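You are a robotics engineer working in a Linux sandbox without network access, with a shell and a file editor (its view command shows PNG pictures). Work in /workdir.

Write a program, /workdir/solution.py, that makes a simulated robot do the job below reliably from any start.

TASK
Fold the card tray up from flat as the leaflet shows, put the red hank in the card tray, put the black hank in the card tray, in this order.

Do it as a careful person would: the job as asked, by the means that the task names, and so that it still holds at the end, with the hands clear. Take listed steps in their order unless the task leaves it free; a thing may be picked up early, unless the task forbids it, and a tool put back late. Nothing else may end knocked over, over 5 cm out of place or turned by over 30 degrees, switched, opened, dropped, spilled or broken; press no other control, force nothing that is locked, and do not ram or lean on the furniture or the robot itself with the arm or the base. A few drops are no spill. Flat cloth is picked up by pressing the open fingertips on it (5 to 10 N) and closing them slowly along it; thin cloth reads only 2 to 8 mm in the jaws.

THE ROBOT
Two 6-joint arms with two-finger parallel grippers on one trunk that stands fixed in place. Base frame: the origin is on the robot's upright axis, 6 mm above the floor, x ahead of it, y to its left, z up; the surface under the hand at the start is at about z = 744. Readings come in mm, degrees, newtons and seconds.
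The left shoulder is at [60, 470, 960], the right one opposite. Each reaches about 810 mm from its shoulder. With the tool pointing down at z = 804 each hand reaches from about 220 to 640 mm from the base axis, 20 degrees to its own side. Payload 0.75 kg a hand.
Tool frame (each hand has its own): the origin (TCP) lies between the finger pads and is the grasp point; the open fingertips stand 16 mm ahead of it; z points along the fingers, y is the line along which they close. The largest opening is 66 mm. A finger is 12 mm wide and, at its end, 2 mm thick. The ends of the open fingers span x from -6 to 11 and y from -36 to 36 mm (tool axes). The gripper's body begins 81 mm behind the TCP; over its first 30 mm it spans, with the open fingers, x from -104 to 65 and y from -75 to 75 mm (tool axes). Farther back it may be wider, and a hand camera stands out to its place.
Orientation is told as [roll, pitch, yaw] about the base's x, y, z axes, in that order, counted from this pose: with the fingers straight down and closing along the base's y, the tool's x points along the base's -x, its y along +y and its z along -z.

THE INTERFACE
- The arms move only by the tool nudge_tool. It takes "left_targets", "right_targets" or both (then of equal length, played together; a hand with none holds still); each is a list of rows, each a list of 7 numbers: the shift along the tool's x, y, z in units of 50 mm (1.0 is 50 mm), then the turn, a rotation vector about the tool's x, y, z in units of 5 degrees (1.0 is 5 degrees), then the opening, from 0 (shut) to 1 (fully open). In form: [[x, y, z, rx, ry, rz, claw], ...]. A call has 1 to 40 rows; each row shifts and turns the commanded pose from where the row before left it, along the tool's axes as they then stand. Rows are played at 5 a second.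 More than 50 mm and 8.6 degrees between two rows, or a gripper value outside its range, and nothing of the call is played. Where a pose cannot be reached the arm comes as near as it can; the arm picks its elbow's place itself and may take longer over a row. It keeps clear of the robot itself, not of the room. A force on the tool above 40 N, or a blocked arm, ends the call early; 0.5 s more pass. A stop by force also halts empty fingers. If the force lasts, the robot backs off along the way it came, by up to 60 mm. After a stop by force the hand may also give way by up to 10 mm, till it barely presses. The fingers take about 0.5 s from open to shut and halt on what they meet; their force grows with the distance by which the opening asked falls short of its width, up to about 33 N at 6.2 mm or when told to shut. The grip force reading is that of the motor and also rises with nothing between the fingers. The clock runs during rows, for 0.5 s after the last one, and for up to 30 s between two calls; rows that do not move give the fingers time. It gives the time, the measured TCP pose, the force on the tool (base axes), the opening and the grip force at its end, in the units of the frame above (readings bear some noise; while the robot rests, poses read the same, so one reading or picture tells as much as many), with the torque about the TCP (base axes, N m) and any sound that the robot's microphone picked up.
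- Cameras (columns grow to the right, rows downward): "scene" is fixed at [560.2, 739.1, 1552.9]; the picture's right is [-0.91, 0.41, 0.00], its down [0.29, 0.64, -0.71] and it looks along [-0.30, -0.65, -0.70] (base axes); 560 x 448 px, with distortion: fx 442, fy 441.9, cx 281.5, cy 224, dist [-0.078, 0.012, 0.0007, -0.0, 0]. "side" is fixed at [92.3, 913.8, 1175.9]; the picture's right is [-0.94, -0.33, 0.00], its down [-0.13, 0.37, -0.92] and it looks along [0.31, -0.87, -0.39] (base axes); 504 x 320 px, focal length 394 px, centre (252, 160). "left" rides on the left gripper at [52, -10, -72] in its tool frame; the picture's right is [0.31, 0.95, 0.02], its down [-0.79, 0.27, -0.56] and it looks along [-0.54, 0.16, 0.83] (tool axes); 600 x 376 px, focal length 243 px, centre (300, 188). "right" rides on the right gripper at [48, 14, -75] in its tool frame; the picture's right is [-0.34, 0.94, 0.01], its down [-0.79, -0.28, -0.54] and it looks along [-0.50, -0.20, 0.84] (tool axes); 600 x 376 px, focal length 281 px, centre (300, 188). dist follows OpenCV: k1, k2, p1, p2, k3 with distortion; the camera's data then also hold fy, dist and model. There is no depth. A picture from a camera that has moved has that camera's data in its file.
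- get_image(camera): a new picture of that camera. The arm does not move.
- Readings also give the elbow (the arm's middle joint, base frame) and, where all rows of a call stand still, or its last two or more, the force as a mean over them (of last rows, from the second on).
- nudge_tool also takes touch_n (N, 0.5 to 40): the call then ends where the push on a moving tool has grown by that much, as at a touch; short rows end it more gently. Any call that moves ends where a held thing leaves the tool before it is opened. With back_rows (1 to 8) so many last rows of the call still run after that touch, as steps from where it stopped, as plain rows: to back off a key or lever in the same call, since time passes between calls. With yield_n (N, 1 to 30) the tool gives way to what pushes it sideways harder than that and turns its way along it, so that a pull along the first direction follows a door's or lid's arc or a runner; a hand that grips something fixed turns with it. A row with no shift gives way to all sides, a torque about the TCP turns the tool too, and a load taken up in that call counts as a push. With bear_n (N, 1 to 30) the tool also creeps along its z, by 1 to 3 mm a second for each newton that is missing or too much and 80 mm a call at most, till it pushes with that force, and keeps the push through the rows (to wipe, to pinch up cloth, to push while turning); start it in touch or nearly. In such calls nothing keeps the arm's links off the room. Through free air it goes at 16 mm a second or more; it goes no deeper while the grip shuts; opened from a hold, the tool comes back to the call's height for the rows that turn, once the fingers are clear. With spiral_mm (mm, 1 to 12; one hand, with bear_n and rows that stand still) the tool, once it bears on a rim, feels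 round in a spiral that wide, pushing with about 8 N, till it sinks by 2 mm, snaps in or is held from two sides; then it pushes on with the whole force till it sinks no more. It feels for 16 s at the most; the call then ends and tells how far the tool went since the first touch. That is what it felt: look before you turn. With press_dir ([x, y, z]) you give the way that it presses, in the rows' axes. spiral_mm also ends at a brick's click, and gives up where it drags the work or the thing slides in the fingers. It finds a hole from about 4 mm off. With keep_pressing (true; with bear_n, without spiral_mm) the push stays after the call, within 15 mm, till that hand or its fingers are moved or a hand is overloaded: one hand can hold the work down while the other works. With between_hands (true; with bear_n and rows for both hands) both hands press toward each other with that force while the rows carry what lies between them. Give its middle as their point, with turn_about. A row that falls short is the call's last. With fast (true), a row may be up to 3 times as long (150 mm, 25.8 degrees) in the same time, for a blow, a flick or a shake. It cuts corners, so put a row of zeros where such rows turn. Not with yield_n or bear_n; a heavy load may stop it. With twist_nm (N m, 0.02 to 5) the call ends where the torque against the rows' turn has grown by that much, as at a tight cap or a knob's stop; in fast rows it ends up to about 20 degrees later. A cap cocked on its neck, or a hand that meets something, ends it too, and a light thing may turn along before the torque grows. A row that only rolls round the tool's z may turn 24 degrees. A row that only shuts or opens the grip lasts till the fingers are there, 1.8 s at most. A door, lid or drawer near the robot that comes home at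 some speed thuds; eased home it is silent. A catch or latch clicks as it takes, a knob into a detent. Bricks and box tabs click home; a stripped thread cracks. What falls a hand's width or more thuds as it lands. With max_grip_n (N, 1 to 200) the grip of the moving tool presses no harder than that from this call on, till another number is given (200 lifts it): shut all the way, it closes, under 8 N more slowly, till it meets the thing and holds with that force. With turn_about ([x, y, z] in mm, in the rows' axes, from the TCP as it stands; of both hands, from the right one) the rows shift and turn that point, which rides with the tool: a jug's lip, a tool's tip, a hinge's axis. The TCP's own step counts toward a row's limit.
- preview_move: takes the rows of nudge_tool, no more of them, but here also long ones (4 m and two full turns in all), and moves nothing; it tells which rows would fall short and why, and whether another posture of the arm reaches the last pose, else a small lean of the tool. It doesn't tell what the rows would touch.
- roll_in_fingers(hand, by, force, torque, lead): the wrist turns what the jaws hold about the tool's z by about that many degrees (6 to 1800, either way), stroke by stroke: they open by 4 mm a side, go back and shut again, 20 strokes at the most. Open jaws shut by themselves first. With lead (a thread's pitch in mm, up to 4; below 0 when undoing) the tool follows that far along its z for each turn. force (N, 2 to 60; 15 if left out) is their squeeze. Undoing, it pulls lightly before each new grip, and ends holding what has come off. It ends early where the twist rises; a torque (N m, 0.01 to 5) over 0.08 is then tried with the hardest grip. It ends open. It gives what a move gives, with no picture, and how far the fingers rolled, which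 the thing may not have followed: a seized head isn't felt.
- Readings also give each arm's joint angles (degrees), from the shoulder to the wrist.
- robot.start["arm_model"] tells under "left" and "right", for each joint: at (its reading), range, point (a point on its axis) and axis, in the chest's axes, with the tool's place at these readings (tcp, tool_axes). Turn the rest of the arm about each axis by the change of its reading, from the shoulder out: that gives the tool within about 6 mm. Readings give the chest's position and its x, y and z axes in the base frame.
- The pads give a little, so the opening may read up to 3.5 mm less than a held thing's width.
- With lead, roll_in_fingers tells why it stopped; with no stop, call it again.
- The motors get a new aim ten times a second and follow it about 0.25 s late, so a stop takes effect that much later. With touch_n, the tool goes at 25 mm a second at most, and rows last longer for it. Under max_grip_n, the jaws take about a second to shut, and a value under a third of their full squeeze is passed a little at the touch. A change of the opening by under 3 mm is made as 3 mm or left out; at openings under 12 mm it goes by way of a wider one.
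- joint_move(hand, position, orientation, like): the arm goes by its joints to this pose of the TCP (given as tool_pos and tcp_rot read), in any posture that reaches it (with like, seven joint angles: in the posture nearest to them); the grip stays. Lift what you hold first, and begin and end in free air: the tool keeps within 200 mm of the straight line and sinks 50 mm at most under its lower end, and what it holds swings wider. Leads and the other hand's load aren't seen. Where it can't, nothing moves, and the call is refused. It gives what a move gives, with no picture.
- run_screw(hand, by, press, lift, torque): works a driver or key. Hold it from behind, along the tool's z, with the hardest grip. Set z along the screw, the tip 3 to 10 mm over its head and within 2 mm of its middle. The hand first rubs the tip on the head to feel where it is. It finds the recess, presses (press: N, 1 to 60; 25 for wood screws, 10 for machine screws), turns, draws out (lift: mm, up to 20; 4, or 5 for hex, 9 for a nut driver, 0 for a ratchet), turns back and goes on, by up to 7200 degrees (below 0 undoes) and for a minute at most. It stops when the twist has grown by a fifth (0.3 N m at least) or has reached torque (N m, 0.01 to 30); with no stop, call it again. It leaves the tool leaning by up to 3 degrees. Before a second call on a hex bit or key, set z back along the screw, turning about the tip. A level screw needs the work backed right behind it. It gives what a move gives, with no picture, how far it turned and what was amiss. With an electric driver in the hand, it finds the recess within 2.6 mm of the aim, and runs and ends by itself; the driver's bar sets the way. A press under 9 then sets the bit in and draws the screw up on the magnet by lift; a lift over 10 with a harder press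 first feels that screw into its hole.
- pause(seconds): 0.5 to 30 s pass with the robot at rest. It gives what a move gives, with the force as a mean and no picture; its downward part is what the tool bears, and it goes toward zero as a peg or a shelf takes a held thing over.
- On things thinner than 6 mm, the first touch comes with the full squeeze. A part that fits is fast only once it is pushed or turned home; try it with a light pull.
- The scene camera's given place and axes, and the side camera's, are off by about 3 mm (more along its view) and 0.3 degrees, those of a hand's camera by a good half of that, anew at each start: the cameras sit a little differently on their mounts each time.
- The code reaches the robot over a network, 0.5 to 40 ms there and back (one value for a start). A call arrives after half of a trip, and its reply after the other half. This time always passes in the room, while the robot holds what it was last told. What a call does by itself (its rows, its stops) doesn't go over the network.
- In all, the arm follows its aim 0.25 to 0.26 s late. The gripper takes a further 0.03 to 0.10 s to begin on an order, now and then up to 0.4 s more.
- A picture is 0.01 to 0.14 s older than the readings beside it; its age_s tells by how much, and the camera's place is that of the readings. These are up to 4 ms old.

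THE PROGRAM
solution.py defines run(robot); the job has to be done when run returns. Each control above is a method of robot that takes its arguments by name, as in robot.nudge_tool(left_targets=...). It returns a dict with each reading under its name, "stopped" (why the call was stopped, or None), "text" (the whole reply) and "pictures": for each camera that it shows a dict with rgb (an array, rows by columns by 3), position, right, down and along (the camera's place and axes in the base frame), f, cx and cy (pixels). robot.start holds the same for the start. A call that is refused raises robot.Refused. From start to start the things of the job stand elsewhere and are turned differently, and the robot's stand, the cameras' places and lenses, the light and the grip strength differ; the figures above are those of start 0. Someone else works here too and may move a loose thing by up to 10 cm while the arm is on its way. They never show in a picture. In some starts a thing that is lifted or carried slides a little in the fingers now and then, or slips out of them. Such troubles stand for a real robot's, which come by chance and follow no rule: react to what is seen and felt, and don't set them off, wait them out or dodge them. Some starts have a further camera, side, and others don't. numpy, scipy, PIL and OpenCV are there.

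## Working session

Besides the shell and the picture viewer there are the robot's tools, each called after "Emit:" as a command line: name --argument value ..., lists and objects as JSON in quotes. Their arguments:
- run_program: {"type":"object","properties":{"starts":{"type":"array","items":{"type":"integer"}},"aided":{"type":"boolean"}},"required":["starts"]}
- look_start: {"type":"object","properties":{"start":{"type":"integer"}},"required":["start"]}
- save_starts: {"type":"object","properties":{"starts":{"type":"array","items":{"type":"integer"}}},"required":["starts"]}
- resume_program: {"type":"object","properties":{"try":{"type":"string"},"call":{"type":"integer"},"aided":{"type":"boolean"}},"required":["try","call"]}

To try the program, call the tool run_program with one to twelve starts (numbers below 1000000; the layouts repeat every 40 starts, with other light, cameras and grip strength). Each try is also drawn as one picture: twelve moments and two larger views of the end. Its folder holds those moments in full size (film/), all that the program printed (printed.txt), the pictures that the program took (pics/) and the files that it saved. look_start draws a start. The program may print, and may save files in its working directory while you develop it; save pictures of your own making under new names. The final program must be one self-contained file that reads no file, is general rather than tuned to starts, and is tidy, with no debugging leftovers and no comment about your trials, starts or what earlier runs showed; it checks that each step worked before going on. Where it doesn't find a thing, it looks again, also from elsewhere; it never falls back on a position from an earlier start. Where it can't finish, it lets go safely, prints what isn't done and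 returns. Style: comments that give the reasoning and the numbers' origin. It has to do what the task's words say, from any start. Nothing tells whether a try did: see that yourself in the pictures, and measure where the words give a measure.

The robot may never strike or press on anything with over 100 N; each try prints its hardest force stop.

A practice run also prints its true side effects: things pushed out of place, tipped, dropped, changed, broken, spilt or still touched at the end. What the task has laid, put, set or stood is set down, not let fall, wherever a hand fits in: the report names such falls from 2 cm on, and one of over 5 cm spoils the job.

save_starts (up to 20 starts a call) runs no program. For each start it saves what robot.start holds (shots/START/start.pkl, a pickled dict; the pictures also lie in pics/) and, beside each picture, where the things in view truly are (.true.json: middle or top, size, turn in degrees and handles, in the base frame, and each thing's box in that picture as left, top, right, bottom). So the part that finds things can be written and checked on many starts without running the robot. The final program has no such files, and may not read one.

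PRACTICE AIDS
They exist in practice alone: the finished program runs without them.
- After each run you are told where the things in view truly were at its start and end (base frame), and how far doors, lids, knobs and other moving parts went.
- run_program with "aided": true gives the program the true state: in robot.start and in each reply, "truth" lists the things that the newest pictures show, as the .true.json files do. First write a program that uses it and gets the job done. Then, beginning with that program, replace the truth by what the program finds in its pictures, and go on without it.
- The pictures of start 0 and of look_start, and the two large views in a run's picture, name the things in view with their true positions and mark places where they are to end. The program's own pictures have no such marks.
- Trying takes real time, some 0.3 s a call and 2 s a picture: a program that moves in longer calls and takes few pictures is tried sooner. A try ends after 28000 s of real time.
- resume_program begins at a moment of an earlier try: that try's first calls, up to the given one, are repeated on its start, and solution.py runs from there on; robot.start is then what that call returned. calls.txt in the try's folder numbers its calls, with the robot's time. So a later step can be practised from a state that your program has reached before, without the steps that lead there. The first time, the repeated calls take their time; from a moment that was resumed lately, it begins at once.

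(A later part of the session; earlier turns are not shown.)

```bash
cd /workdir && cat src/b_model.py src/c_vision.py
```

```text
# ---------------------------------------------------------------- the model of tray, cameras and arms
# All that is estimated lies in one vector x. Tray axes: X across the tray, away from the robot, Y along
# it to the left, Z up, from the table under the middle of its floor. `side` is -1 for the long wall
# next to the robot and 1 for the far one; `end` is 1 for the left end and -1 for the right one.

SIGNS = (-1, 1)
PLACE, TABLE, SIZE = [0, 1, 2], [3], [4, 5, 6]  # x, y, yaw; table height; length, width, wall height
WALL = {-1: 7, 1: 8}  # crease angles, 0 when flat
EAR = {(-1, -1): 9, (-1, 1): 10, (1, -1): 11, (1, 1): 12}
OUTER, TOP, INNER = {-1: 13, 1: 16}, {-1: 14, 1: 17}, {-1: 15, 1: 18}
CREASES = list(range(7, 19))
FLOOR = 6  # panels go by the index of their crease; the floor has none
MOUNT = {name: list(range(19 + 6 * i, 25 + 6 * i)) for i, name in enumerate(('scene', 'side', 'left', 'right'))}
ZERO = {'left': list(range(43, 49)), 'right': list(range(49, 55))}  # true joint angles less their readings
UNKNOWNS = 55

CARD = 3.0  # thickness
PLY = 3.4  # outer wall, ear and inner wall come to lie this far apart


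def blank(x):
    """Each panel of the flat blank as (index, parent, point on its crease, the crease's axis, outline).

    The cut's proportions are measured on rectified close views of the blank. Outlines run anticlockwise.
    """
    length, width, height = x[SIZE]
    l, w = length / 2, width / 2
    root, tip = l - PLY, l - PLY + 0.47 * width
    top, hem = l + height, l + 2 * height + PLY

    def strip(y0, y1, w0, w1):
        return [(-w0, y0), (w0, y0), (w1, y1), (-w1, y1)]

    def mirrored(outline, side, end):
        return (np.array(outline) * (side, end))[::side * end]

    panels = [(FLOOR, None, None, None, np.array(strip(-l, l, w, w)))]
    for side in SIGNS:
        outline = [(w, -root), (w + height, -root), (w + height, root), (w, root)]
        panels.append((WALL[side], FLOOR, (side * w, 0), (0, -side), mirrored(outline, side, 1)))
        for end in SIGNS:
            outline = [(w + 2.5, root), (w + height - 2, root), (w + height - 4, tip - 26),
                       (w + height - 17, tip), (w + 7.5, tip), (w + 3.5, tip - 4)]
            panels.append((EAR[side, end], WALL[side], (0, end * root), (end, 0), mirrored(outline, side, end)))
    for end in SIGNS:
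        for index, parent, outline in ((OUTER[end], FLOOR, strip(l, top, w + 1.5, w + 1.5)),
                                       (TOP[end], OUTER[end], strip(top, top + 2 * PLY, w - 2.5, w - 2.5)),
                                       (INNER[end], TOP[end], strip(top + 2 * PLY, hem, w - 2.5, w - 3.5))):
            panels.append((index, parent, (0, end * outline[0][1]), (end, 0), mirrored(outline, 1, end)))
        for side in SIGNS:
            tab = np.array(strip(hem, hem + CARD, 0.093 * width, 0.085 * width)) + (0.275 * width, 0)
            panels.append((('tab', side, end), INNER[end], None, None, mirrored(tab, side, end)))
    return panels


def folded(x):
    """The panels in the base frame: index -> (corners of the mid-plane, normal of the side that began on top)."""
    frames = {FLOOR: (rot_z(x[2]), vec(x[0], x[1], x[3] + CARD / 2))}
    out = {}
    for index, parent, point, axis, outline in blank(x):
        R, t = frames[parent or FLOOR]
        if axis:
            fold = rot_x(axis[0] * x[index]) if axis[0] else rot_y(axis[1] * x[index])
            point = vec(*point, 0)
            R, t = frames[index] = R @ fold, t + R @ (point - fold @ point)
        out[index] = outline @ R[:, :2].T + t, R[:, 2]
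    return out


def to_base(x, *p):
    return rot_z(x[2]) @ np.ravel(p) + x[[0, 1, 3]]


def to_tray(x, p):
    return (p - x[[0, 1, 3]]) @ rot_z(x[2])


# ---------------------------------------------------------------- pictures

class Shot:
    """One picture, sorted into card (1), grey table (-1) and anything else (0), and into the hanks' colours."""

    def __init__(self, name, picture, reply, palettes):
        self.name = name
        self.position = np.array(picture['position'], float)
        self.axes = np.array([picture[k] for k in ('right', 'down', 'along')], float).T
        self.focal = vec(picture['f'], picture.get('fy', picture['f']))
        self.centre = vec(picture['cx'], picture['cy']) - 0.5
        self.dist = picture.get('dist')
        self.joints = read_joints(reply, name) if name in SIDE else None
        self.tool = read_pose(reply, name) if name in SIDE else None
        rgb = cv2.GaussianBlur(np.asarray(picture['rgb'], np.float32), (0, 0), 0.7)
        self.size = np.array(rgb.shape[1::-1])
        self.light = rgb.mean(2) / np.percentile(rgb.mean(2), 90)
        # Ratios of colours do not change with shade. A camera's cast is taken from all its pictures: the table
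        # and the card are the two commonest values of red over blue that lie 0.25 to 0.55 (as a log) apart.
        r, g, b = np.log(rgb + 6).transpose(2, 0, 1)
        warm, green, lit = r - b, g - (r + b) / 2, self.light > 0.5
        counts = palettes[name] = palettes.get(name, 0) + np.histogram(warm[lit], 150, (-0.4, 1.1))[0]
        counts = np.convolve(counts + 1, np.hanning(7), 'same')
        apart = np.arange(150) - np.arange(150)[:, None]
        pairs = np.outer(counts, counts) * ((apart > 22) & (apart < 58))
        grey, brown = np.array(np.unravel_index(pairs.argmax(), pairs.shape)) / 100 - 0.395
        self.warm = (warm - grey) / (brown - grey)
        self.green = green - np.median(green[lit & (abs(self.warm) < 0.3)] if (lit & (abs(self.warm) < 0.3)).any() else 0)
        kind = np.clip(2 * self.warm - 1, -1, 1)
        # The robot is under 0.3 of the table's brightness. Card in shade is as dark, but keeps its colour.
        sure = np.clip((self.light - np.where(kind > 0, 0.15, 0.33)) / 0.08, 0, 1)
        self.card = (kind * sure * (abs(self.green - 0.04) < 0.2) * (self.warm < 2.2)).astype(np.float32)
        # Red over green is 0.16 on card and over 0.6 on the red hank, which is also flecked with green and yellow.
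        vivid = np.float32(((warm - grey) / 2 - self.green > 0.45) | (self.green > 0.27))
        dark = np.float32((self.light < 0.42) & (cv2.blur(vivid, (15, 15)) < 0.1) & (self.card < 0.5))
        if self.tool:
            # From close by, the black hank's plugs gleam. So do the hand's own fingers, which count as unknown.
            dark = cv2.morphologyEx(dark, cv2.MORPH_CLOSE, cv2.getStructuringElement(cv2.MORPH_ELLIPSE, (9, 9)))
            for finger in SIGNS:
                corners = (FINGER + (0, reply[name + '_finger_gap'] / 2, 0)) * (1, finger, 1)
                uv = self.project((self.position, self.axes), corners @ self.tool[1].T + self.tool[0])
                for image, unknown in ((self.card, 0), (vivid, 0.5), (dark, 0.5)):
                    cv2.fillConvexPoly(image, cv2.convexHull(np.round(uv).astype(np.int32)), unknown)
        self.cord = {'red': vivid, 'black': dark}

    def camera(self, x):
        """Where the camera truly was, by the mount's and the joints' errors in x."""
        mount = x[MOUNT[self.name]]
        position, axes = self.position + self.axes @ mount[:3], self.axes @ rot(mount[3:])
        if self.joints is None:
            return position, axes
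        (p0, R0), (p1, R1) = forward(self.name, self.joints), forward(self.name, self.joints + x[ZERO[self.name]])
        return p1 + R1 @ R0.T @ (position - p0), R1 @ R0.T @ axes

    def project(self, camera, points):
        d = (points - camera[0]) @ camera[1]
        uv = d[..., :2] / np.maximum(d[..., 2:], 1)
        if self.dist is not None:
            k1, k2, p1, p2, k3 = self.dist
            u, v = uv[..., 0], uv[..., 1]
            r2 = np.minimum(u * u + v * v, 1.5)
            k = 1 + r2 * (k1 + r2 * (k2 + r2 * k3))
            uv = np.stack([u * k + 2 * p1 * u * v + p2 * (r2 + 2 * u * u),
                           v * k + 2 * p2 * u * v + p1 * (r2 + 2 * v * v)], -1)
        return self.centre + self.focal * uv

    def shape(self, camera, panels):
        """The picture that the panels would make: 1 on card, -1 beside it."""
        mask = np.zeros(self.size[::-1] * 2, np.uint8)
        for corners, normal in panels.values():
            solid = np.r_[corners + normal * CARD / 2, corners - normal * CARD / 2]
            depth = (solid - camera[0]) @ camera[1][:, 2] - 10
            front, back = depth > 0, depth <= 0
            if front.any():  # what lies behind the lens is cut off
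                share = (depth[front, None] / (depth[front, None] - depth[back]))[..., None]
                cut = solid[front, None] + share * (solid[back] - solid[front, None])
                uv = self.project(camera, np.r_[solid[front], cut.reshape(-1, 3)])
                hull = cv2.convexHull(np.round((uv * 2 + 0.5) * 4).astype(np.int32))
                cv2.fillConvexPoly(mask, hull, 200, shift=2)
        return cv2.resize(mask, None, fx=0.5, fy=0.5, interpolation=cv2.INTER_AREA) / 100.0 - 1


def sample(image, uv):
    return map_coordinates(image, [uv[..., 1], uv[..., 0]], order=1)


def corner_table(panels):
    """All corners in one array, with their panels' normals."""
    return (np.concatenate([c for c, _ in panels.values()]),
            np.concatenate([np.broadcast_to(n, c.shape) for c, n in panels.values()]))


def match_outline(shot, x, reach):
    """Seek the model's outline in a picture, up to `reach` pixels across it.

    Gives a function of (x, corner table) for the misses in pixels, and how many points were plainly wrong,
    with card on both sides or table on both sides.
    """
    camera, panels = shot.camera(x), folded(x)
    corners, normals = corner_table(panels)
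    sizes = np.cumsum([0] + [len(c) for c, _ in panels.values()])
    following = np.concatenate([np.roll(np.arange(a, b), -1) for a, b in zip(sizes, sizes[1:])])
    counts = (np.linalg.norm(corners[following] - corners, axis=1) / 6).astype(int)
    first = np.repeat(np.arange(len(corners)), counts)
    share = np.concatenate([(np.arange(n) + 0.5) / max(n, 1) for n in counts])[:, None]
    first, share = np.r_[first, first], np.r_[share, share]  # either side of an edge may face the table
    second = following[first]
    points, along = corners[first] + share * (corners[second] - corners[first]), corners[second] - corners[first]
    uv = shot.project(camera, points)
    across = unit(shot.project(camera, points + unit(along)) - uv)[:, ::-1] * (1, -1)
    across[len(across) // 2:] *= -1
    face = np.sign(((shot.project(camera, points + normals[first]) - uv) * across).sum(1))[:, None] * CARD / 2
    uv = shot.project(camera, points + face * normals[first])
    shape = shot.shape(camera, panels)
    keep = ((sample(shape, uv + 1.5 * across) < -0.8) & (sample(shape, uv + 4 * across) < -0.8)
            & ((points - camera[0]) @ camera[1][:, 2] > 20) & (sample(shape, uv - across) > 0))
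    first, second, share, face, uv, across = (a[keep] for a in (first, second, share, face, uv, across))

    half = int(np.clip(reach / 2, 5, 14))  # the window on each side, in half pixels
    steps = np.arange(-2 * reach - half, 2 * reach + half + 1) / 2
    line = sample(shot.card, uv[:, None] + steps[:, None] * across[:, None])
    windows = np.lib.stride_tricks.sliding_window_view(line, 2 * half + 1, axis=1)
    inside, outside = windows[..., :half].mean(2), -windows[..., half + 1:].mean(2)
    score, steps, rows = inside + outside, steps[half:-half], np.arange(len(uv))
    best = np.clip((score - 0.3 * abs(steps) / reach).argmax(1), 1, len(steps) - 2) if len(uv) else rows
    before, at, after = (score[rows, best + k] for k in (-1, 0, 1))
    shift = steps[best] + np.clip((before - after) / np.minimum(before - 2 * at + after, -1e-6), -2, 2) / 4
    found = (inside[rows, best] > 0.3) & (outside[rows, best] > 0.3) & (abs(shift) < reach - 0.4)
    wrong = int((~found & (inside[:, 2 * reach] * outside[:, 2 * reach] < -0.4)).sum())
    first, second, share, face, across = (a[found] for a in (first, second, share, face, across))
    goal = (uv[found] * across).sum(1) + shift[found]

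    def misses(x, table):
        corners, normals = table
        points = corners[first] + share * (corners[second] - corners[first]) + face * normals[first]
        return (shot.project(shot.camera(x), points) * across).sum(1) - goal

    return misses, wrong


def match_fingers(shot, x, reach):
    """The same for the open fingertips, which tie a hand's camera to its tool."""
    # The three edges that bound a fingertip as its camera sees it (tool axes), from many pictures.
    edges = np.array([[(8.1, 35.9, 16), (12.15, 44.5, -4)], [(-1.55, 33.2, 16), (8.1, 33.2, 16)],
                      [(-1.55, 33.2, 16), (-8.7, 35.2, -4)]])
    edges = np.r_[edges, edges * (1, -1, 1)].repeat(6, 0)
    along = edges[:, 1] - edges[:, 0]
    points = edges[:, 0] + np.tile(np.linspace(0.2, 0.8, 6), 6)[:, None] * along
    p, R = shot.tool

    def seen(x, points):
        mount = x[MOUNT[shot.name]]
        return shot.project((shot.position + shot.axes @ mount[:3], shot.axes @ rot(mount[3:])), points @ R.T + p)

    uv = seen(x, points)
    across = unit(seen(x, points + unit(along)) - uv)[:, ::-1] * (1, -1)
    middle = vec(5, 0, 0) + np.sign(points) * (0, 38, 0)
    across *= np.sign(((uv - seen(x, middle)) * across).sum(1))[:, None]
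    steps = np.arange(-4 * reach - 4, 4 * reach + 5) / 4
    line = sample(shot.light, uv[:, None] + steps[:, None] * across[:, None])
    rise = (line[:, 8:] - line[:, :-8]) * (line[:, :-8] < 0.5)
    found = rise.max(1) > 0.15
    goal = (uv * across).sum(1) + steps[4:-4][rise.argmax(1)]
    return (lambda x, table: 3 * ((seen(x, points) * across).sum(1) - goal)[found]), 0


def refine(x, prior, spread, matchers, reaches):
    """Fit the unknowns that have a spread to the pictures, seeking ever nearer.

    Gives x, and the share of the outline in view that was found where x puts it.
    """
    x, free = x.copy(), np.flatnonzero(spread)
    nudges = np.eye(UNKNOWNS)[free] * 0.01
    for reach in reaches:
        matches = [match(shot, x, reach) for match, shot in matchers]
        scale = max(0.7, reach / 5)

        def misses(y, index=None):
            table = corner_table(folded(y))
            return [m(y, table) if index is None or index < MOUNT['scene'][0]
                    or index in MOUNT[shot.name] + ZERO.get(shot.name, []) else None
                    for (m, _), (_, shot) in zip(matches, matchers)]

        parts = misses(x)
        miss = np.concatenate(parts)
        J = np.array([np.concatenate([0 * a if b is None else (b - a) / 0.01 for a, b in zip(parts, misses(x + d, i))])
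                      for i, d in zip(free, nudges)]).T
        step, stiff = np.zeros(len(free)), np.diag(spread[free] ** -2.0)
        for _ in range(6):  # points along one edge err together, so each counts for a ninth
            weight = 1 / (scale ** 2 + (miss + J @ step) ** 2) / 9
            step = np.linalg.solve(J.T @ (J * weight[:, None]) + stiff,
                                   stiff @ (prior - x)[free] - J.T @ (weight * miss))
        x[free] += step
    return x, len(miss) / (len(miss) + sum(wrong for _, wrong in matches) + 5)


MAP_CORNER, MAP_END = vec(100, -700), vec(780, 700)  # the part of the table that is searched


def from_above(shot, x, image, z, cell):
    """A picture's values laid on the level z, with the base's x down the rows and its y along them."""
    grid = np.stack(np.meshgrid(*(np.arange(a, b, cell) for a, b in zip(MAP_CORNER, MAP_END)), [z], indexing='ij'), -1)
    camera = shot.camera(x)
    return (sample(image, shot.project(camera, grid)) * ((grid - camera[0]) @ camera[1][:, 2] > 20))[..., 0]


def find_tray(shots, x, turns, scales=(1,)):
    """The tray's rough place: the shape that it would show each camera is tried everywhere on the table."""
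    cell, half, best = 5, 72, (-np.inf, x)
    views = [cv2.copyMakeBorder(from_above(shot, x, shot.card, x[3], cell).astype(np.float32), *[half] * 4,
                                cv2.BORDER_CONSTANT) for shot in shots]
    for scale in scales:
        for turn in turns:
            y, fit = x.copy(), 0
            y[2], y[SIZE] = x[2] + turn, x[SIZE] * scale
            for shot, view in zip(shots, views):
                eye, cut = shot.camera(x)[0], np.zeros((2 * half + 1,) * 2, np.uint8)
                for corners, _ in folded(y).values():
                    shadow = (eye + (corners - eye) * (eye[2] - x[3]) / (eye[2] - corners[:, 2:]))[:, :2] - x[:2]
                    cv2.fillConvexPoly(cut, np.round(shadow[:, ::-1] / cell + half).astype(np.int32), 1)
                kernel = (2.0 * cut - cv2.dilate(cut, np.ones((9, 9)))).astype(np.float32)
                fit = fit + cv2.matchTemplate(view, kernel, cv2.TM_CCORR) / abs(kernel).sum()
            if fit.max() > best[0]:
                y[:2] = MAP_CORNER + np.array(np.unravel_index(fit.argmax(), fit.shape)) * cell
                best = fit.max(), y
    return best[1]


def agreement(shots, x):
    """The area (square mm) where the model covers card in the pictures, less that where it covers table."""
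    panels = folded(x)
    return sum((shot.card * shot.shape(shot.camera(x), panels)).sum()
               * (np.linalg.norm(to_tray(x, shot.position)) / shot.focal[0]) ** 2 for shot in shots)


def find_hank(shot, x, colour):
    """How much the likeliest spot in a picture looks like a hank (1 at best), its middle and its heading.

    A hank is two lobes of cord, together about 130 by 46 mm and 24 high, with a band round its waist.
    """
    cell, half = 4, 23
    view = from_above(shot, x, np.float32(2.0 * shot.cord[colour] - 1), x[3] + 12, cell)
    if colour == 'red':  # the shadows between its strands count as cord
        view = cv2.morphologyEx(view, cv2.MORPH_CLOSE, np.ones((5, 5)))
    view = cv2.copyMakeBorder(view, *[half] * 4, cv2.BORDER_CONSTANT)
    grid = cell * (np.indices((2 * half + 1,) * 2).transpose(1, 2, 0) - half)

    def distances(middle, heading):  # from the waist, and from the spine
        along, across = abs((grid - middle) @ rot_z(heading)[:2, :2]).transpose(2, 0, 1)
        return along, np.hypot(np.maximum(along - 44, 0), across)

    def kernel(heading):
        along, out = distances(0, heading)
        lobes, around, band = (out < 19) & (along > 12), (out > 34) & (out < 46), (along < 5) & (out < 14)
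        weights = lobes / lobes.sum() - around / around.sum() - 0.3 * (colour == 'black') * band / band.sum()
        return np.float32(weights / abs(weights).sum())

    fits = np.array([cv2.matchTemplate(view, kernel(heading), cv2.TM_CCORR) for heading in range(0, 180, 10)])
    turn, row, column = np.unravel_index(fits.argmax(), fits.shape)
    cord, middle, heading = view[row:row + 2 * half + 1, column:column + 2 * half + 1] > 0, 0, 10 * turn
    for _ in range(3 if fits.max() > 0.4 else 0):
        points = grid[cord & (distances(middle, heading)[1] < 30)]
        middle, axis = points.mean(0), np.linalg.eigh(np.cov(points.T))[1][:, 1]
        heading = np.degrees(np.arctan2(axis[1], axis[0]))
    return fits.max(), MAP_CORNER + cell * vec(row, column) + middle, heading
```

```bash
cd /workdir && cat src/d_motion.py src/e_look.py
```

```text
# ---------------------------------------------------------------- moving the hands

FULL_GAP = 66.0
# In free air a joint stops this far short of its command (friction), and lies this far off it (weight).
SLACK, SAG = vec(0.1, 0.75, 0.5, 0.08, 0.3, 0.27), vec(0, 0.35, -0.1, 0, 0.1, 0)
STIFFNESS = vec(68, 265, 227, 50, 70, 10) * 1000  # N mm a radian, from how far pushes deflect the joints
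MOST_LEAD = vec(4, 1, 1, 2, 2, 2)  # about 8 N at the fingers
MOST_TWIST = 7400  # N mm at the waist; from about 8300 on the robot takes the arm for blocked


def jacobian(hand, q):
    return np.array([forward(hand, q + d)[0] - forward(hand, q - d)[0] for d in np.eye(6)]).T / np.radians(2)


def fingertip(finger=0, gap=0.0):
    """The end of the finger on the tool's +y (1) or -y (-1) side, or the point between them, in tool axes."""
    return vec(3.3, finger * gap / 2, 16)


def leaning(spin, x=0.0, y=0.0):
    """Tool axes: straight down, turned by spin, then tipped so that the fingers point toward +x and +y."""
    return rot_x(y) @ rot_y(-x) @ rot_z(spin) @ DOWNWARD


def placed(tip, R, gap, finger=0):
    """The hand's pose (TCP, axes, opening) that puts a fingertip at a place."""
    return tip - R @ fingertip(finger, gap), R, gap


def shifted(pose, by):
    return pose[0] + by, pose[1], pose[2]


def joints_for(hand, pose):
    """The joint angles for a pose, or for the nearest one if it lies just out of reach."""
    p, R, _ = pose
    lacking = max(0, 1 - inverse(hand, p, R)[1])
    if lacking > 12:
        raise Failed(f'a place is out of the {hand} arm\'s reach')
    return inverse(hand, p + lacking * unit(shoulder(hand) - p + HAND * R[:, 2]), R)[0]


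def lifted(pose, level):
    """The pose raised, if need be, till both fingertips are above a level."""
    p, R, gap = pose
    return shifted(pose, max(0, level - min((p + R @ fingertip(finger, gap))[2] for finger in SIGNS)) * UP)


def reachable(hand, pose, spare=15):
    """The pose drawn toward the shoulder, if need be, till some mm of reach are to spare."""
    while inverse(hand, *pose[:2])[1] < spare:
        pose = shifted(pose, 5 * unit((shoulder(hand) - pose[0] + HAND * pose[1][:, 2]) * (1, 1, 0.1)))
    return pose


class Hands:
    """Moves the hands to true poses, making up for the joints' zero errors and friction."""

    def __init__(self, robot):
        self.robot, self.reply = robot, robot.start
        self.x = np.zeros(UNKNOWNS)
        self.command = {h: read_pose(self.reply, h) for h in SIDE}
        self.gap = {h: float(np.clip(self.reply[h + '_finger_gap'], 0, FULL_GAP)) for h in SIDE}
        self.heading = {h: np.zeros(6) for h in SIDE}  # the way that each joint last turned
        self.lead = {h: np.zeros(6) for h in SIDE}  # how far a load held each joint back in the last move
        self.clicks = 0

    def pose(self, hand):
        (p, R), q = read_pose(self.reply, hand), read_joints(self.reply, hand)
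        (p0, R0), (p1, R1) = forward(hand, q), forward(hand, q + self.x[ZERO[hand]])
        return p + p1 - p0, R1 @ R0.T @ R, self.gap[hand]

    def tip(self, hand, finger=0):
        p, R, gap = self.pose(hand)
        return p + R @ fingertip(finger, gap)

    def force(self, hand):
        return np.array(self.reply[hand + '_wrist_force'], float)

    def opening(self, hand):
        return self.reply[hand + '_finger_gap']

    def carries(self, hand):
        return self.gap[hand] == 0 and self.opening(hand) > 25

    def call(self, control, **arguments):
        self.reply = control(**arguments)
        self.clicks += sum(sounds.count('click') for sounds in re.findall('heard:.*', self.reply['text']))

    def wait(self, seconds):
        self.call(self.robot.pause, seconds=seconds)

    def rest(self, hand):
        """The command under which the hand would stay where it is, pressing on nothing."""
        q = read_joints(self.reply, hand)
        p, R = forward(hand, q + SLACK * self.heading[hand] - SAG)
        # Stops and pressing calls shift the robot's command unseen, but seldom turn it.
        if np.linalg.norm(turn_of(R.T @ self.command[hand][1])) < 2.5:
            R = self.command[hand][1]
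        return read_pose(self.reply, hand)[0] + p - forward(hand, q)[0], R

    def send(self, commands, **options):
        """Play lists of commanded poses, one row each. Gives the rows played and why they ended early, or None."""
        count = len(next(iter(commands.values())))
        for start in range(0, count, 40):
            rows = {}
            for hand, poses in commands.items():
                chain = [self.command[hand]] + poses[start:start + 40]
                rows[hand + '_targets'] = [
                    [float(v) for v in (*(b[0] - a[0]) @ a[1] / 50, *turn_of(a[1].T @ b[1]) / 5,
                                        np.clip(b[2] / FULL_GAP, 0, 1))] for a, b in zip(chain, chain[1:])]
            self.call(self.robot.nudge_tool, **rows, **options)
            stopped = self.reply['stopped']
            row = re.search(r'row (\d+)', stopped or '')
            played = min(count, start + (int(row.group(1)) if row else 40))
            for hand, poses in commands.items():
                self.command[hand] = read_pose(self.reply, hand) if stopped else poses[played - 1][:2]
                self.gap[hand] = poses[played - 1][2]
            if stopped and re.search('passed its limit|blocked', stopped):
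                raise Failed(stopped)
            if any(float(mm) > 8 for mm in re.findall(r'short by ([\d.]+) mm', self.reply['text'])):
                raise Failed('an arm fell short')
            if stopped:
                break
        return played, stopped

    def move(self, paths, step=20.0, firm=False, carrying=False, **options):
        """Move hands through their lists of poses, by `step` mm a row at most.

        A firm move expects the load that held the last move back, and leads it by as much.
        """
        chains = {hand: [self.pose(hand)] for hand in paths}
        for goals in zip(*paths.values()):
            legs = [(chain, chain[-1], goal, turn_of(chain[-1][1].T @ goal[1]))
                    for chain, goal in zip(chains.values(), goals)]
            rows = 1 + int(max(max(np.linalg.norm(b[0] - a[0]) / step, np.linalg.norm(turn) / 5)
                               for _, a, b, turn in legs))
            for chain, a, b, turn in legs:
                chain += [(a[0] + t * (b[0] - a[0]), a[1] @ rot(t * turn), a[2] + t * (b[2] - a[2]))
                          for t in np.arange(1, rows + 1) / rows]
        commands, headings, aims = {}, {}, {}
        for hand, chain in chains.items():
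            joints = [inverse(hand, *chain[0][:2])[0]] + [joints_for(hand, pose) for pose in chain[1:]]
            if not firm:
                self.command[hand], self.lead[hand] = self.rest(hand), np.zeros(6)
            commands[hand], headings[hand] = [], [self.heading[hand]]
            for before, q, (_, _, gap) in zip(joints, joints[1:], chain[1:]):
                headings[hand].append(np.clip(headings[hand][-1] + (q - before) / 0.1, -1, 1))
                aims[hand] = q - self.x[ZERO[hand]] + self.lead[hand]
                commands[hand].append((*forward(hand, aims[hand] + SLACK * headings[hand][-1] - SAG), gap))
        played, stopped = self.send(commands, **options)
        for hand in paths:
            self.heading[hand] = headings[hand][played]
            self.lead[hand] = np.clip(aims[hand] - read_joints(self.reply, hand), -MOST_LEAD, MOST_LEAD) * (not stopped)
        if stopped and 'held thing' in stopped:
            if carrying:
                raise Failed('it slipped out of the fingers')
            # The robot also stops when card that merely lay between the fingers leaves them.
            self.move({hand: chain[played + 1:] or chain[-1:] for hand, chain in chains.items()}, step, **options)

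    def give(self, hand):
        """The matrix of how far (mm) the command must lead the hand to push with 1 N: the joints are springs."""
        J = jacobian(hand, read_joints(self.reply, hand))
        return J / STIFFNESS @ J.T

    def shift(self, hand, by, rows, **options):
        """Shift the command, keeping whatever push it has built up."""
        p, R = self.command[hand]
        self.send({hand: [(p + by * (k + 1) / rows, R, self.gap[hand]) for k in range(rows)]}, **options)

    def open(self, hand, gap):
        """Only the fingers move, with their full force."""
        self.gap[hand] = min(gap, FULL_GAP)
        self.shift(hand, 0 * UP, 3, max_grip_n=200)

    def bear(self, hand, force, way, by, rows, **options):
        """Shift while the robot keeps up a force, its command creeping along `way`."""
        self.shift(hand, by, rows, bear_n=float(np.clip(force @ unit(way), 1, 30)),
                   press_dir=[float(v) for v in unit(way) @ self.command[hand][1]], **options)

    def across(self, hand):
        """The way that the waist moves the hand. The arm is softest, and its force reading truest, that way."""
        return unit(np.cross(UP, self.tip(hand) - shoulder(hand)))

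    def sideways(self, hand, force):
        """The shift that brings the waist's share of the push to that of `force`."""
        way = self.across(hand)
        return self.give(hand) @ way * ((force + self.force(hand)) @ way)

    def ease(self, hand):
        """Take the push out of a hand's command."""
        for least in (7, 11, 11):  # friction alone reads as up to 8 N
            if np.linalg.norm(self.force(hand)) > least:
                self.shift(hand, self.give(hand) @ self.force(hand) * 0.8, 5)

    def travel(self, goals, level, **options):
        """Straight up to a level, then to above the goals, with each joint turning evenly."""
        paths = {}
        for hand, goal in goals.items():
            if np.linalg.norm(self.force(hand)) > 9:
                self.ease(hand)
            start = reachable(hand, lifted(self.pose(hand), level), 6)
            q0, q1 = joints_for(hand, start), joints_for(hand, lifted(goal, level))
            paths[hand] = [start] + [lifted((*forward(hand, q0 + t * (q1 - q0)), goal[2]), level)
                                     for t in np.linspace(0.2, 1, 5)]
        self.move(paths, 30, **options)


# ---------------------------------------------------------------- looking

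GOOD_FIT = 0.75  # the share of the outline that has to match
LIKE_A_HANK = 0.62  # hanks score 0.7 to 1, other things seldom over 0.6


class Eyes(Hands):
    """Keeps x, the estimate of tray, cameras and arms, up to date."""

    def __init__(self, robot):
        super().__init__(robot)
        self.palettes = {}
        pictures = robot.start['pictures']
        self.fixed = {name: np.array(pictures[name]['position']) for name in ('scene', 'side') if name in pictures}
        for name, picture in pictures.items():
            Shot(name, picture, robot.start, self.palettes)
        self.x[PLACE + TABLE + SIZE] = 400, 0, 0, 747, 215, 145, 57
        self.drift = np.zeros(UNKNOWNS)  # how far each unknown may change between two looks
        self.drift[PLACE] = 30, 30, 10
        self.unsure = []  # creases that a hand has worked since the last look
        self.hanks = {}
        self.footprint = None

    def shoot(self, *names):
        return [Shot(name, self.robot.get_image(camera=name)['pictures'][name], self.reply, self.palettes)
                for name in names]

    def level(self):
        """The height at which the fingertips clear the tray."""
        height = self.x[SIZE[2]] * (2 if set(self.unsure) & set(OUTER.values()) else 1)
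        return max(self.x[3] + height, corner_table(folded(self.x))[0][:, 2].max()) + 20

    def park(self, *hands):
        """High over the table, where the arm hides the least of it from the fixed cameras."""
        table = np.mgrid[250:601:50, -300:301:50, 747:748].reshape(3, -1).T

        def hidden(hand, pose):
            q = joints_for(hand, pose)
            elbow = shoulder(hand) + rot_z(-SIDE[hand] * q[0]) @ rot_y(q[1]) @ UPPER_ARM
            joints = [shoulder(hand), elbow, pose[0] + HAND * UP, pose[0]]
            arm = np.linspace(joints[:-1], joints[1:], 4).reshape(-1, 3)
            return sum((np.linalg.norm(np.cross(unit(table - eye)[:, None], arm - eye), axis=-1) < 65).any(1).mean() / k
                       for k, eye in enumerate(self.fixed.values(), 1))

        self.travel({hand: min(((vec(x, SIDE[hand] * y, 1030), leaning(-30 * SIDE[hand]), FULL_GAP)
                                for x, y in ((300, 430), (150, 230), (420, 430), (270, 600))),
                               key=lambda pose: hidden(hand, pose)) for hand in hands or SIDE}, self.x[3] + 140)

    def survey(self):
        """Find the blank, and calibrate cameras and arms on its outline."""
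        spread = np.zeros(UNKNOWNS)
        spread[PLACE + TABLE + SIZE] = 50, 50, 20, 8, 20, 12, 5
        for name in self.fixed:  # the errors of mounts and joints are as the robot's description gives them
            spread[MOUNT[name]] = 3, 3, 6, 0.35, 0.35, 0.35
        self.park()
        shots = self.shoot(*self.fixed)
        guess = find_tray(shots, self.x, np.arange(-88, 90, 4) - self.x[2], (0.92, 1, 1.08))
        matchers = [(match_outline, shot) for shot in shots]
        x = refine(guess, guess, spread, matchers, (10, 6, 3))[0]
        for hand, end in SIDE.items():
            # Views that differ in every joint tell the joints' errors apart.
            for spin, lean_x, lean_y, aim, height in ((90, 10, 10, (-30, 150), 130), (135, 5, 25, (20, 80), 130),
                                                      (90, 5, 42, (0, 90), 100), (90, 0, 20, (-30, -20), 110),
                                                      (45, 15, 25, (0, 20), 170), (0, 10, 15, (-90, 30), 130)):
                R = leaning(-end * spin, lean_x, -end * lean_y)
                tip = to_base(x, aim[0], end * aim[1], 0) + R[:, 2] * height / R[2, 2]
                tip[:2] = np.clip(tip[:2], (290, -400), (400, 400))
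                self.travel({hand: reachable(hand, placed(tip, R, FULL_GAP))}, x[3] + 80)
                matchers.append((match_outline, *self.shoot(hand)))
            matchers += [(match_fingers, shot) for _, shot in matchers[-2:]]
            spread[MOUNT[hand] + ZERO[hand]] = 1.5, 2, 2.5, 0.17, 0.17, 0.17, 1.5, 0.6, 0.6, 3, 2, 2
            self.park(hand)
        shots = self.shoot(*self.fixed)
        if refine(x, x, self.drift / 100, [(match_outline, shot) for shot in shots], (2,))[1] < GOOD_FIT:
            raise Failed('the blank was not found, or it was moved meanwhile')
        x, fit = refine(x, guess, spread, matchers, (40, 25, 15, 8, 5, 3, 3))
        if fit < GOOD_FIT:
            raise Failed('the pictures of the blank do not agree')
        self.x, self.footprint = x, corner_table(folded(x))[0][:, :2]
        for colour in ('red', 'black'):
            self.spot(colour, [shot for match, shot in matchers if match is match_outline])

    def expect(self, crease, angle):
        """A hand works this crease: the next look tries all its angles, and favours this one."""
        self.x[crease], self.drift[crease] = angle, 4
        self.unsure.append(crease)

    def doubt(self):
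        """The next look tries all angles of every crease that has been worked and is not locked."""
        self.unsure = [crease for crease in CREASES if self.drift[crease]]

    def look(self):
        """Find the tray's place and its creases' angles anew. Gives how far it has moved."""
        # A hank in the fingers fills that hand's picture.
        shots = self.shoot(*self.fixed, *(hand for hand in SIDE if not self.carries(hand)))
        x, fit = self.fitted(shots, self.x)
        if fit < GOOD_FIT:
            self.doubt()
            found = find_tray(shots[:len(self.fixed)], self.x, range(-48, 49, 4))
            x, fit = max(self.fitted(shots, self.x), self.fitted(shots, found), key=lambda result: result[1])
        if fit < GOOD_FIT - 0.15:
            raise Failed('the tray could not be made out')
        moved = np.linalg.norm((x - self.x)[PLACE] * (1, 1, 2))
        self.x, self.unsure = x, []
        return moved

    def fitted(self, shots, x):
        matchers, expected = [(match_outline, shot) for shot in shots], x
        x = refine(x, x, self.drift * (np.arange(UNKNOWNS) < 3), matchers, (14, 7))[0]
        for crease in sorted(set(self.unsure)) * min(2, len(set(self.unsure))):
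            trials = np.tile(x, (25, 1))
            trials[:, crease] = np.arange(-10, 87, 4)
            x = max(trials, key=lambda trial: agreement(shots, trial) - 10 * abs(trial - expected)[crease])
        x, fit = refine(x, x, self.drift, matchers, (9, 5, 4))
        x[CREASES] = np.minimum(x[CREASES], 89)  # no crease rests beyond a right angle
        return x, fit

    def spot(self, colour, shots):
        """Note where a hank lies, by the best of the pictures that agree. Tells whether it was seen."""
        found = [hank for hank in (find_hank(shot, self.x, colour) for shot in shots) if hank[0] > LIKE_A_HANK]
        if found:
            self.hanks[colour] = max(found, key=lambda hank: hank[0] + sum(
                fit - LIKE_A_HANK for fit, middle, _ in found if np.linalg.norm(middle - hank[1]) < 40))[1:]
        return bool(found)

    def take_stock(self):
        """After a mishap: look at everything anew, with the arms out of the way."""
        self.park()
        self.doubt()
        self.look()
        shots = self.shoot(*self.fixed)
        for colour in self.hanks:
            self.spot(colour, shots)

    def look_over(self, place):
        """A picture from high over a place, by the nearer hand."""
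        end = 1 if place[1] > 0 else -1
        self.park(HAND_AT[-end])
        self.travel({HAND_AT[end]: overlooking(self.x, end, place)}, self.level())
        return self.shoot(HAND_AT[end])

    def seek(self, colour):
        """Find a hank: where it is thought to be, else in the tray or on any part of the table."""
        known = [self.hanks[colour][0]] if colour in self.hanks else []
        table = [vec(x, end * y) for end in SIGNS for x, y in ((330, 250), (520, 300), (430, 520))]
        for place in known + [self.x[:2]] + table:
            if self.spot(colour, self.look_over(place) + self.shoot(*self.fixed)):
                seen = self.hanks[colour][0]  # what looks like it from afar is looked at again from right above
                if np.linalg.norm(seen - place) < 40 or self.spot(colour, self.look_over(seen)):
                    return
        raise Failed(f'the {colour} hank is nowhere to be seen')
```

```bash
cd /workdir && cat src/f_poses.py src/g_plan.py
```

```text
# ---------------------------------------------------------------- where the hands go
# `end` also names the hand on that side. Each hand leans toward its own shoulder, for reach and to leave the
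# other one room. A finger flares by 19 degrees along the tool's x and by 25 on its outer face.

def on_tray(x, tip, R, gap=0.0, finger=0):
    return placed(to_base(x, tip), rot_z(x[2]) @ R, gap, finger)


def outward(side, angle):
    """The way from a long wall's crease to its free edge (tray axes)."""
    return vec(side * cos(angle), 0, sin(angle))


def standing_by(x, end):
    tip = vec(np.clip(x[0] - 40, 320, 400), x[1] + end * 200, x[3] + 120)
    return placed(tip, leaning(0, 0, -end * 25), FULL_GAP)


def holding(x, end, across, along, lean=25):
    """The shut fingers on the card. If the tray's end points far from the shoulder, the hand leans that way less."""
    swing = np.interp(-end * x[2], (15, 35), (0, 40))
    return on_tray(x, (across, along, 6), rot_z(end * swing) @ leaning(0, 0, -end * lean))


def prising(x, end, side, along, off=0.0, up=0.0):
    """The outer finger's lowest corner at the foot of a long wall's edge; the other finger is 14 mm up."""
    _, width, height = x[SIZE]
    R = leaning(-end * 90, -12 * side, -end * 26)
    tip = side * (width / 2 + height * cos(x[WALL[side]]) + off), along, up + 4.8 * abs(R[2, 0])
    return on_tray(x, tip, R, FULL_GAP, end * side)


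def sweeping(x, end, side, along, angle, off=0.0):
    """The outer finger behind a long wall, reaching far enough past its edge for the wall to lag a little."""
    _, width, height = x[SIZE]
    edge = vec(side * (width / 2 + off), along, CARD / 2) + height * outward(side, angle)
    past = np.interp(angle, (20, 35, 70, 95), (14, 19, 19, 13))
    tip = edge - past * outward(side, max(angle, 78)) + CARD / 2 * outward(side, angle - 90)
    gap = np.interp(angle, (30, 60), (FULL_GAP, 50))
    return on_tray(x, tip, leaning(-end * 90, -5 * side, -end * 22), gap, end * side)


def pinching(x, end, side, gap=0.0, depth=25.0, roll=0.0):
    """The fingers astride a standing long wall, with the tray rolled up about its opposite edge."""
    _, width, height = x[SIZE]
    tilt, rolled, pivot = rot_y(side * (90 - x[WALL[side]])), rot_y(-side * roll), vec(-side * width / 2, 0, 0)
    tip = vec(side * width / 2, end * 35, CARD / 2) + tilt @ UP * (height - depth)
    return on_tray(x, pivot + rolled @ (tip - pivot), rolled @ tilt @ leaning(-end * 90, 0, -end * 20), gap)


def straddling(x, end, side, angle, gap, up=14.0):
    """The fingers astride an ear, far enough out that their flare clears the long wall."""
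    length, width, _ = x[SIZE]
    tilt = rot_y(side * np.interp(angle, (0, 45, 120), (7, 6, 0)))
    tip = tilt @ vec(-side * sin(angle) * 0.35 * width, end * cos(angle) * 0.35 * width, up)
    return on_tray(x, vec(side * width / 2, end * (length / 2 - PLY), 0) + tip,
                   tilt @ leaning(side * end * (angle - 90)), gap)


def wedging(x, end, side, under, angle):
    """The lower finger's tip under an end flap, `under` mm in from its hem."""
    length, width, height = x[SIZE]
    radius = 2 * height + PLY - under
    tip = side * np.interp(angle, (10, 50), (45, 30)), end * (length / 2 + radius * cos(angle)), radius * sin(angle)
    return on_tray(x, tip, leaning(0, 0, -end * 45), FULL_GAP, end)


def righting(x, end, side, off):
    """The outer finger beside a standing long wall."""
    _, width, height = x[SIZE]
    tip = side * (width / 2 + CARD / 2 + off), end * 45, height - 12
    return on_tray(x, tip, leaning(end * 90, 0, -end * 15), 30, -end * side)


TUCK_AT = 10  # across the tray; the holding hand is off the middle the other way, so that the grippers pass


def tucking(x, end, outer, bent, along=42.0, pinched=False, off=0.0):
    """The leading finger on an inner wall, `along` mm from its crease, with that wall `bent` from upright.

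    When pinched, the trailing finger backs the outer wall, which sets the lean and the opening.
    """
    length, _, height = x[SIZE]

    def way(angle):  # in from the end's crease, and up
        return vec(-cos(angle), sin(angle))

    lead = (vec(0, CARD / 2) + height * way(outer) + 2 * PLY * way((outer + 90 + bent) / 2)
            + along * way(90 + bent) + 2 * way(bent))
    span = lead - min(height - 14, lead[1]) * way(outer) - CARD / 2 * way(outer - 90) if pinched else 60 * way(150)
    R = leaning(0, 0, -end * np.degrees(np.arctan2(span[1], span[0])))
    return on_tray(x, (TUCK_AT, end * (length / 2 + off - lead[0]), lead[1]), R, np.linalg.norm(span), -end)


def squeezing(x, end, up, gap, off=0.0):
    """The fingers astride a doubled end wall, the trailing one against its outside."""
    return on_tray(x, (TUCK_AT, end * (x[SIZE[0]] / 2 + off - max(PLY, (gap - CARD) / 2)), up), DOWNWARD, gap)


def seating(x, end, up):
    """The shut fingers on top of a doubled end wall."""
    length, _, height = x[SIZE]
    return on_tray(x, (TUCK_AT, end * (length / 2 - 5), height + up), leaning(-end * 90, 0, -end * 5))


def floor_hold(x, end):
    """Where a hand holds the floor as near its own end as its flare allows: across, along, lean."""
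    length, width, height = x[SIZE]
    return 40 - width / 2, end * (length / 2 - 13 - 0.87 * height), 20


def flap_hold(x, end):
    return 0, end * (x[SIZE[0]] / 2 + 35), 20


def laying(x, end, side, gap):
    """A hank beside a long wall. Leaning toward that wall lets the finger's outer face go down along it."""
    across = side * min(gap / 2 + 14, x[SIZE[1]] / 2 - gap / 2 - 13)  # the other finger needs 20 mm between the hanks
    return on_tray(x, (across, 0, 10), leaning(-end * 90, side * 17, -end * 8), gap)


def overlooking(x, end, place):
    """The hand's camera looks outward past the fingers, and has a hank at this place wholly in view."""
    hand = HAND_AT[end]
    way = unit(place - shoulder(hand)[:2])
    R = leaning(np.degrees(np.arctan2(way[1], way[0])))
    return reachable(hand, placed(vec(*place - 75 * way, x[3] + 200), R, FULL_GAP))


def grasping(x, end, hank, spin, lean):
    """The open fingers on either side of a hank's waist, leaning toward the shoulder."""
    middle, heading = hank
    R = leaning(heading + spin, *lean * unit(middle - shoulder(HAND_AT[end])[:2]))
    return lifted(placed(vec(*middle, x[3]), R, FULL_GAP), x[3] + 5)


# ---------------------------------------------------------------- finding room
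# A step's needs are the hands' poses at its extremes, as (end, pose), and points that the card will pass, as
# (None, points). The shoulders are so far apart, and the robot's platform so near, that the tray often has to
# be drawn to another place for a step.

BEST_PLACE = vec(390, 0, 0)  # both arms reach all of the tray there


def wall_needs(x, side, end, along):
    """Prising `along` mm from the middle, toward the working hand. Flat ears may reach under the platform."""
    ears = np.concatenate([folded(x)[EAR[side, each]][0] for each in SIGNS]) + 40 * UP
    return [(-end, holding(x, -end, -25 * side, end * (along - 32))), (end, prising(x, end, side, end * along, 14)),
            (end, sweeping(x, end, side, end * along, 25, 10)), (end, sweeping(x, end, side, end * along, 140)),
            (None, ears)]


def ear_needs(x, end):
    return [(-end, holding(x, -end, *flap_hold(x, -end)))] + [
        (end, straddling(x, end, side, angle, 40)) for side in SIGNS for angle in (0, 145)]


def flap_needs(x, end, side):
    return [(-end, pinching(x, -end, side, 44)), (end, wedging(x, end, side, -15, 4)),
            (end, wedging(x, end, side, 22, 90))]


def tuck_needs(x, end):
    return [(-end, holding(x, -end, *floor_hold(x, -end))), (end, tucking(x, end, 45, -50, off=34)),
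            (end, squeezing(x, end, 20, 30))] + [(end, righting(x, end, side, 15)) for side in SIGNS]


def hank_needs(x, end, side):
    """A finger needs 35 mm between the tray and a hank that is to be picked up."""
    corners = np.array([(1, 1, 0), (1, -1, 0), (-1, -1, 0), (-1, 1, 0)]) * (x[SIZE][[1, 0, 2]] / 2 + 35) + x[3] * UP
    return [(end, laying(x, end, side, 48)), (None, np.linspace(corners, np.roll(corners, 1, 0), 7).reshape(-1, 3))]


def reach_needs(x):
    return [need for end in SIGNS for need in ear_needs(x, end) + tuck_needs(x, end)]


def stacked(places):
    turns = Rotation.from_euler('z', places[:, 2:], degrees=True).as_matrix()
    return turns, places * (1, 1, 0)


def off_hanks(points, hanks):
    """How far points are from the nearest hank, seen from above. A hank is about 130 by 48 mm."""
    distance = np.full(points.shape[:-1], 1e3)
    for middle, angle in hanks:
        d, axis = points[..., :2] - middle, vec(cos(angle), sin(angle))
        distance = np.minimum(distance, np.linalg.norm(d - np.clip(d @ axis, -42, 42)[..., None] * axis, axis=-1) - 25)
    return distance


def hand_points(p, R, gap):
    """The corners of fingertip, finger, rail and the cameras on either side of the wrist."""
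    half = np.array([(3, gap / 2 + 3, 16), (20, gap / 2 + 17, -18), (-16, gap / 2 + 17, -18), (30, gap / 2 + 29, -54),
                     (-30, gap / 2 + 29, -54), (20, 75, -81), (-20, 75, -81), (20, 75, -110), (-20, 75, -110),
                     (80, 25, -65), (80, 25, -110), (-104, 25, -96), (-104, 25, -140)])
    return np.r_[half, half * (1, -1, 1)] @ R.T + p


def room(x, needs, places, hanks):
    """The least clearance (mm) that a step would have, for each of the tray's places."""
    origin = x.copy()
    origin[PLACE] = 0
    turns, shifts = stacked(places)
    clearances = []
    for end, need in needs(origin):
        points = (hand_points(*need) if end else need) @ turns.transpose(0, 2, 1) + shifts[:, None]
        clearances.append(np.maximum(points[..., 0] - PLATFORM_FRONT, points[..., 2] - PLATFORM_TOP).min(1) - 5)
        clearances.append(np.maximum(off_hanks(points, hanks), 3 * (points[..., 2] - x[3] - 28)).min(1))
        if end:  # the hand also hovers over the pose
            clearances += [to_spare(HAND_AT[end], turns @ need[0] + shifts + up * UP, turns @ need[1]) - less
                           for up, less in ((0, 0), (50, 6))]
    return np.min(clearances, 0)


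def free_places(x, footprint, hanks):
    """Places for the tray, its present one first, and a cost for each in the units of `room`.

    The table is sure to be there only between where the blank and the hanks lay, and toward the leaflet behind
    them. The floor stays within that, and it costs much to go nearer to the leaflet than the blank did.
    """
    steps = np.meshgrid(np.arange(-120, 121, 8), np.arange(-168, 169, 14), np.arange(-40, 41, 4))
    places = x[PLACE] + np.r_[np.zeros((1, 3)), np.stack(steps, -1).reshape(-1, 3)]
    origin = x.copy()
    origin[PLACE] = 0
    turns, shifts = stacked(places)
    corners = (corner_table(folded(origin))[0] @ turns.transpose(0, 2, 1) + shifts[:, None])[..., :2]

    def beyond(points, known, angles):
        ways = np.array([cos(angles), sin(angles)])
        return ((points @ ways).max(1) - (known @ ways).max(0)).max(1)

    behind = beyond(corners, footprint, np.arange(-40, 41, 10))
    table = np.vstack([footprint, footprint + (50, 0)] + [middle for middle, _ in hanks])
    overhang = beyond(corners[:, :4], table, np.arange(0, 360, 2))
    edges = np.concatenate([corners, (corners + np.roll(corners, 1, 1)) / 2], 1)
    free = (overhang < -5) & (behind < 70) & (off_hanks(edges, hanks).min(1) > 10)
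    free &= corners[..., 0].min(1) > PLATFORM_FRONT + 5
    free[0] = True
    cost = 0.15 * np.maximum(behind - 20, 0) + 0.03 * np.linalg.norm((places - BEST_PLACE) * (1, 1, 3), axis=1)
    return places[free], cost[free]
```

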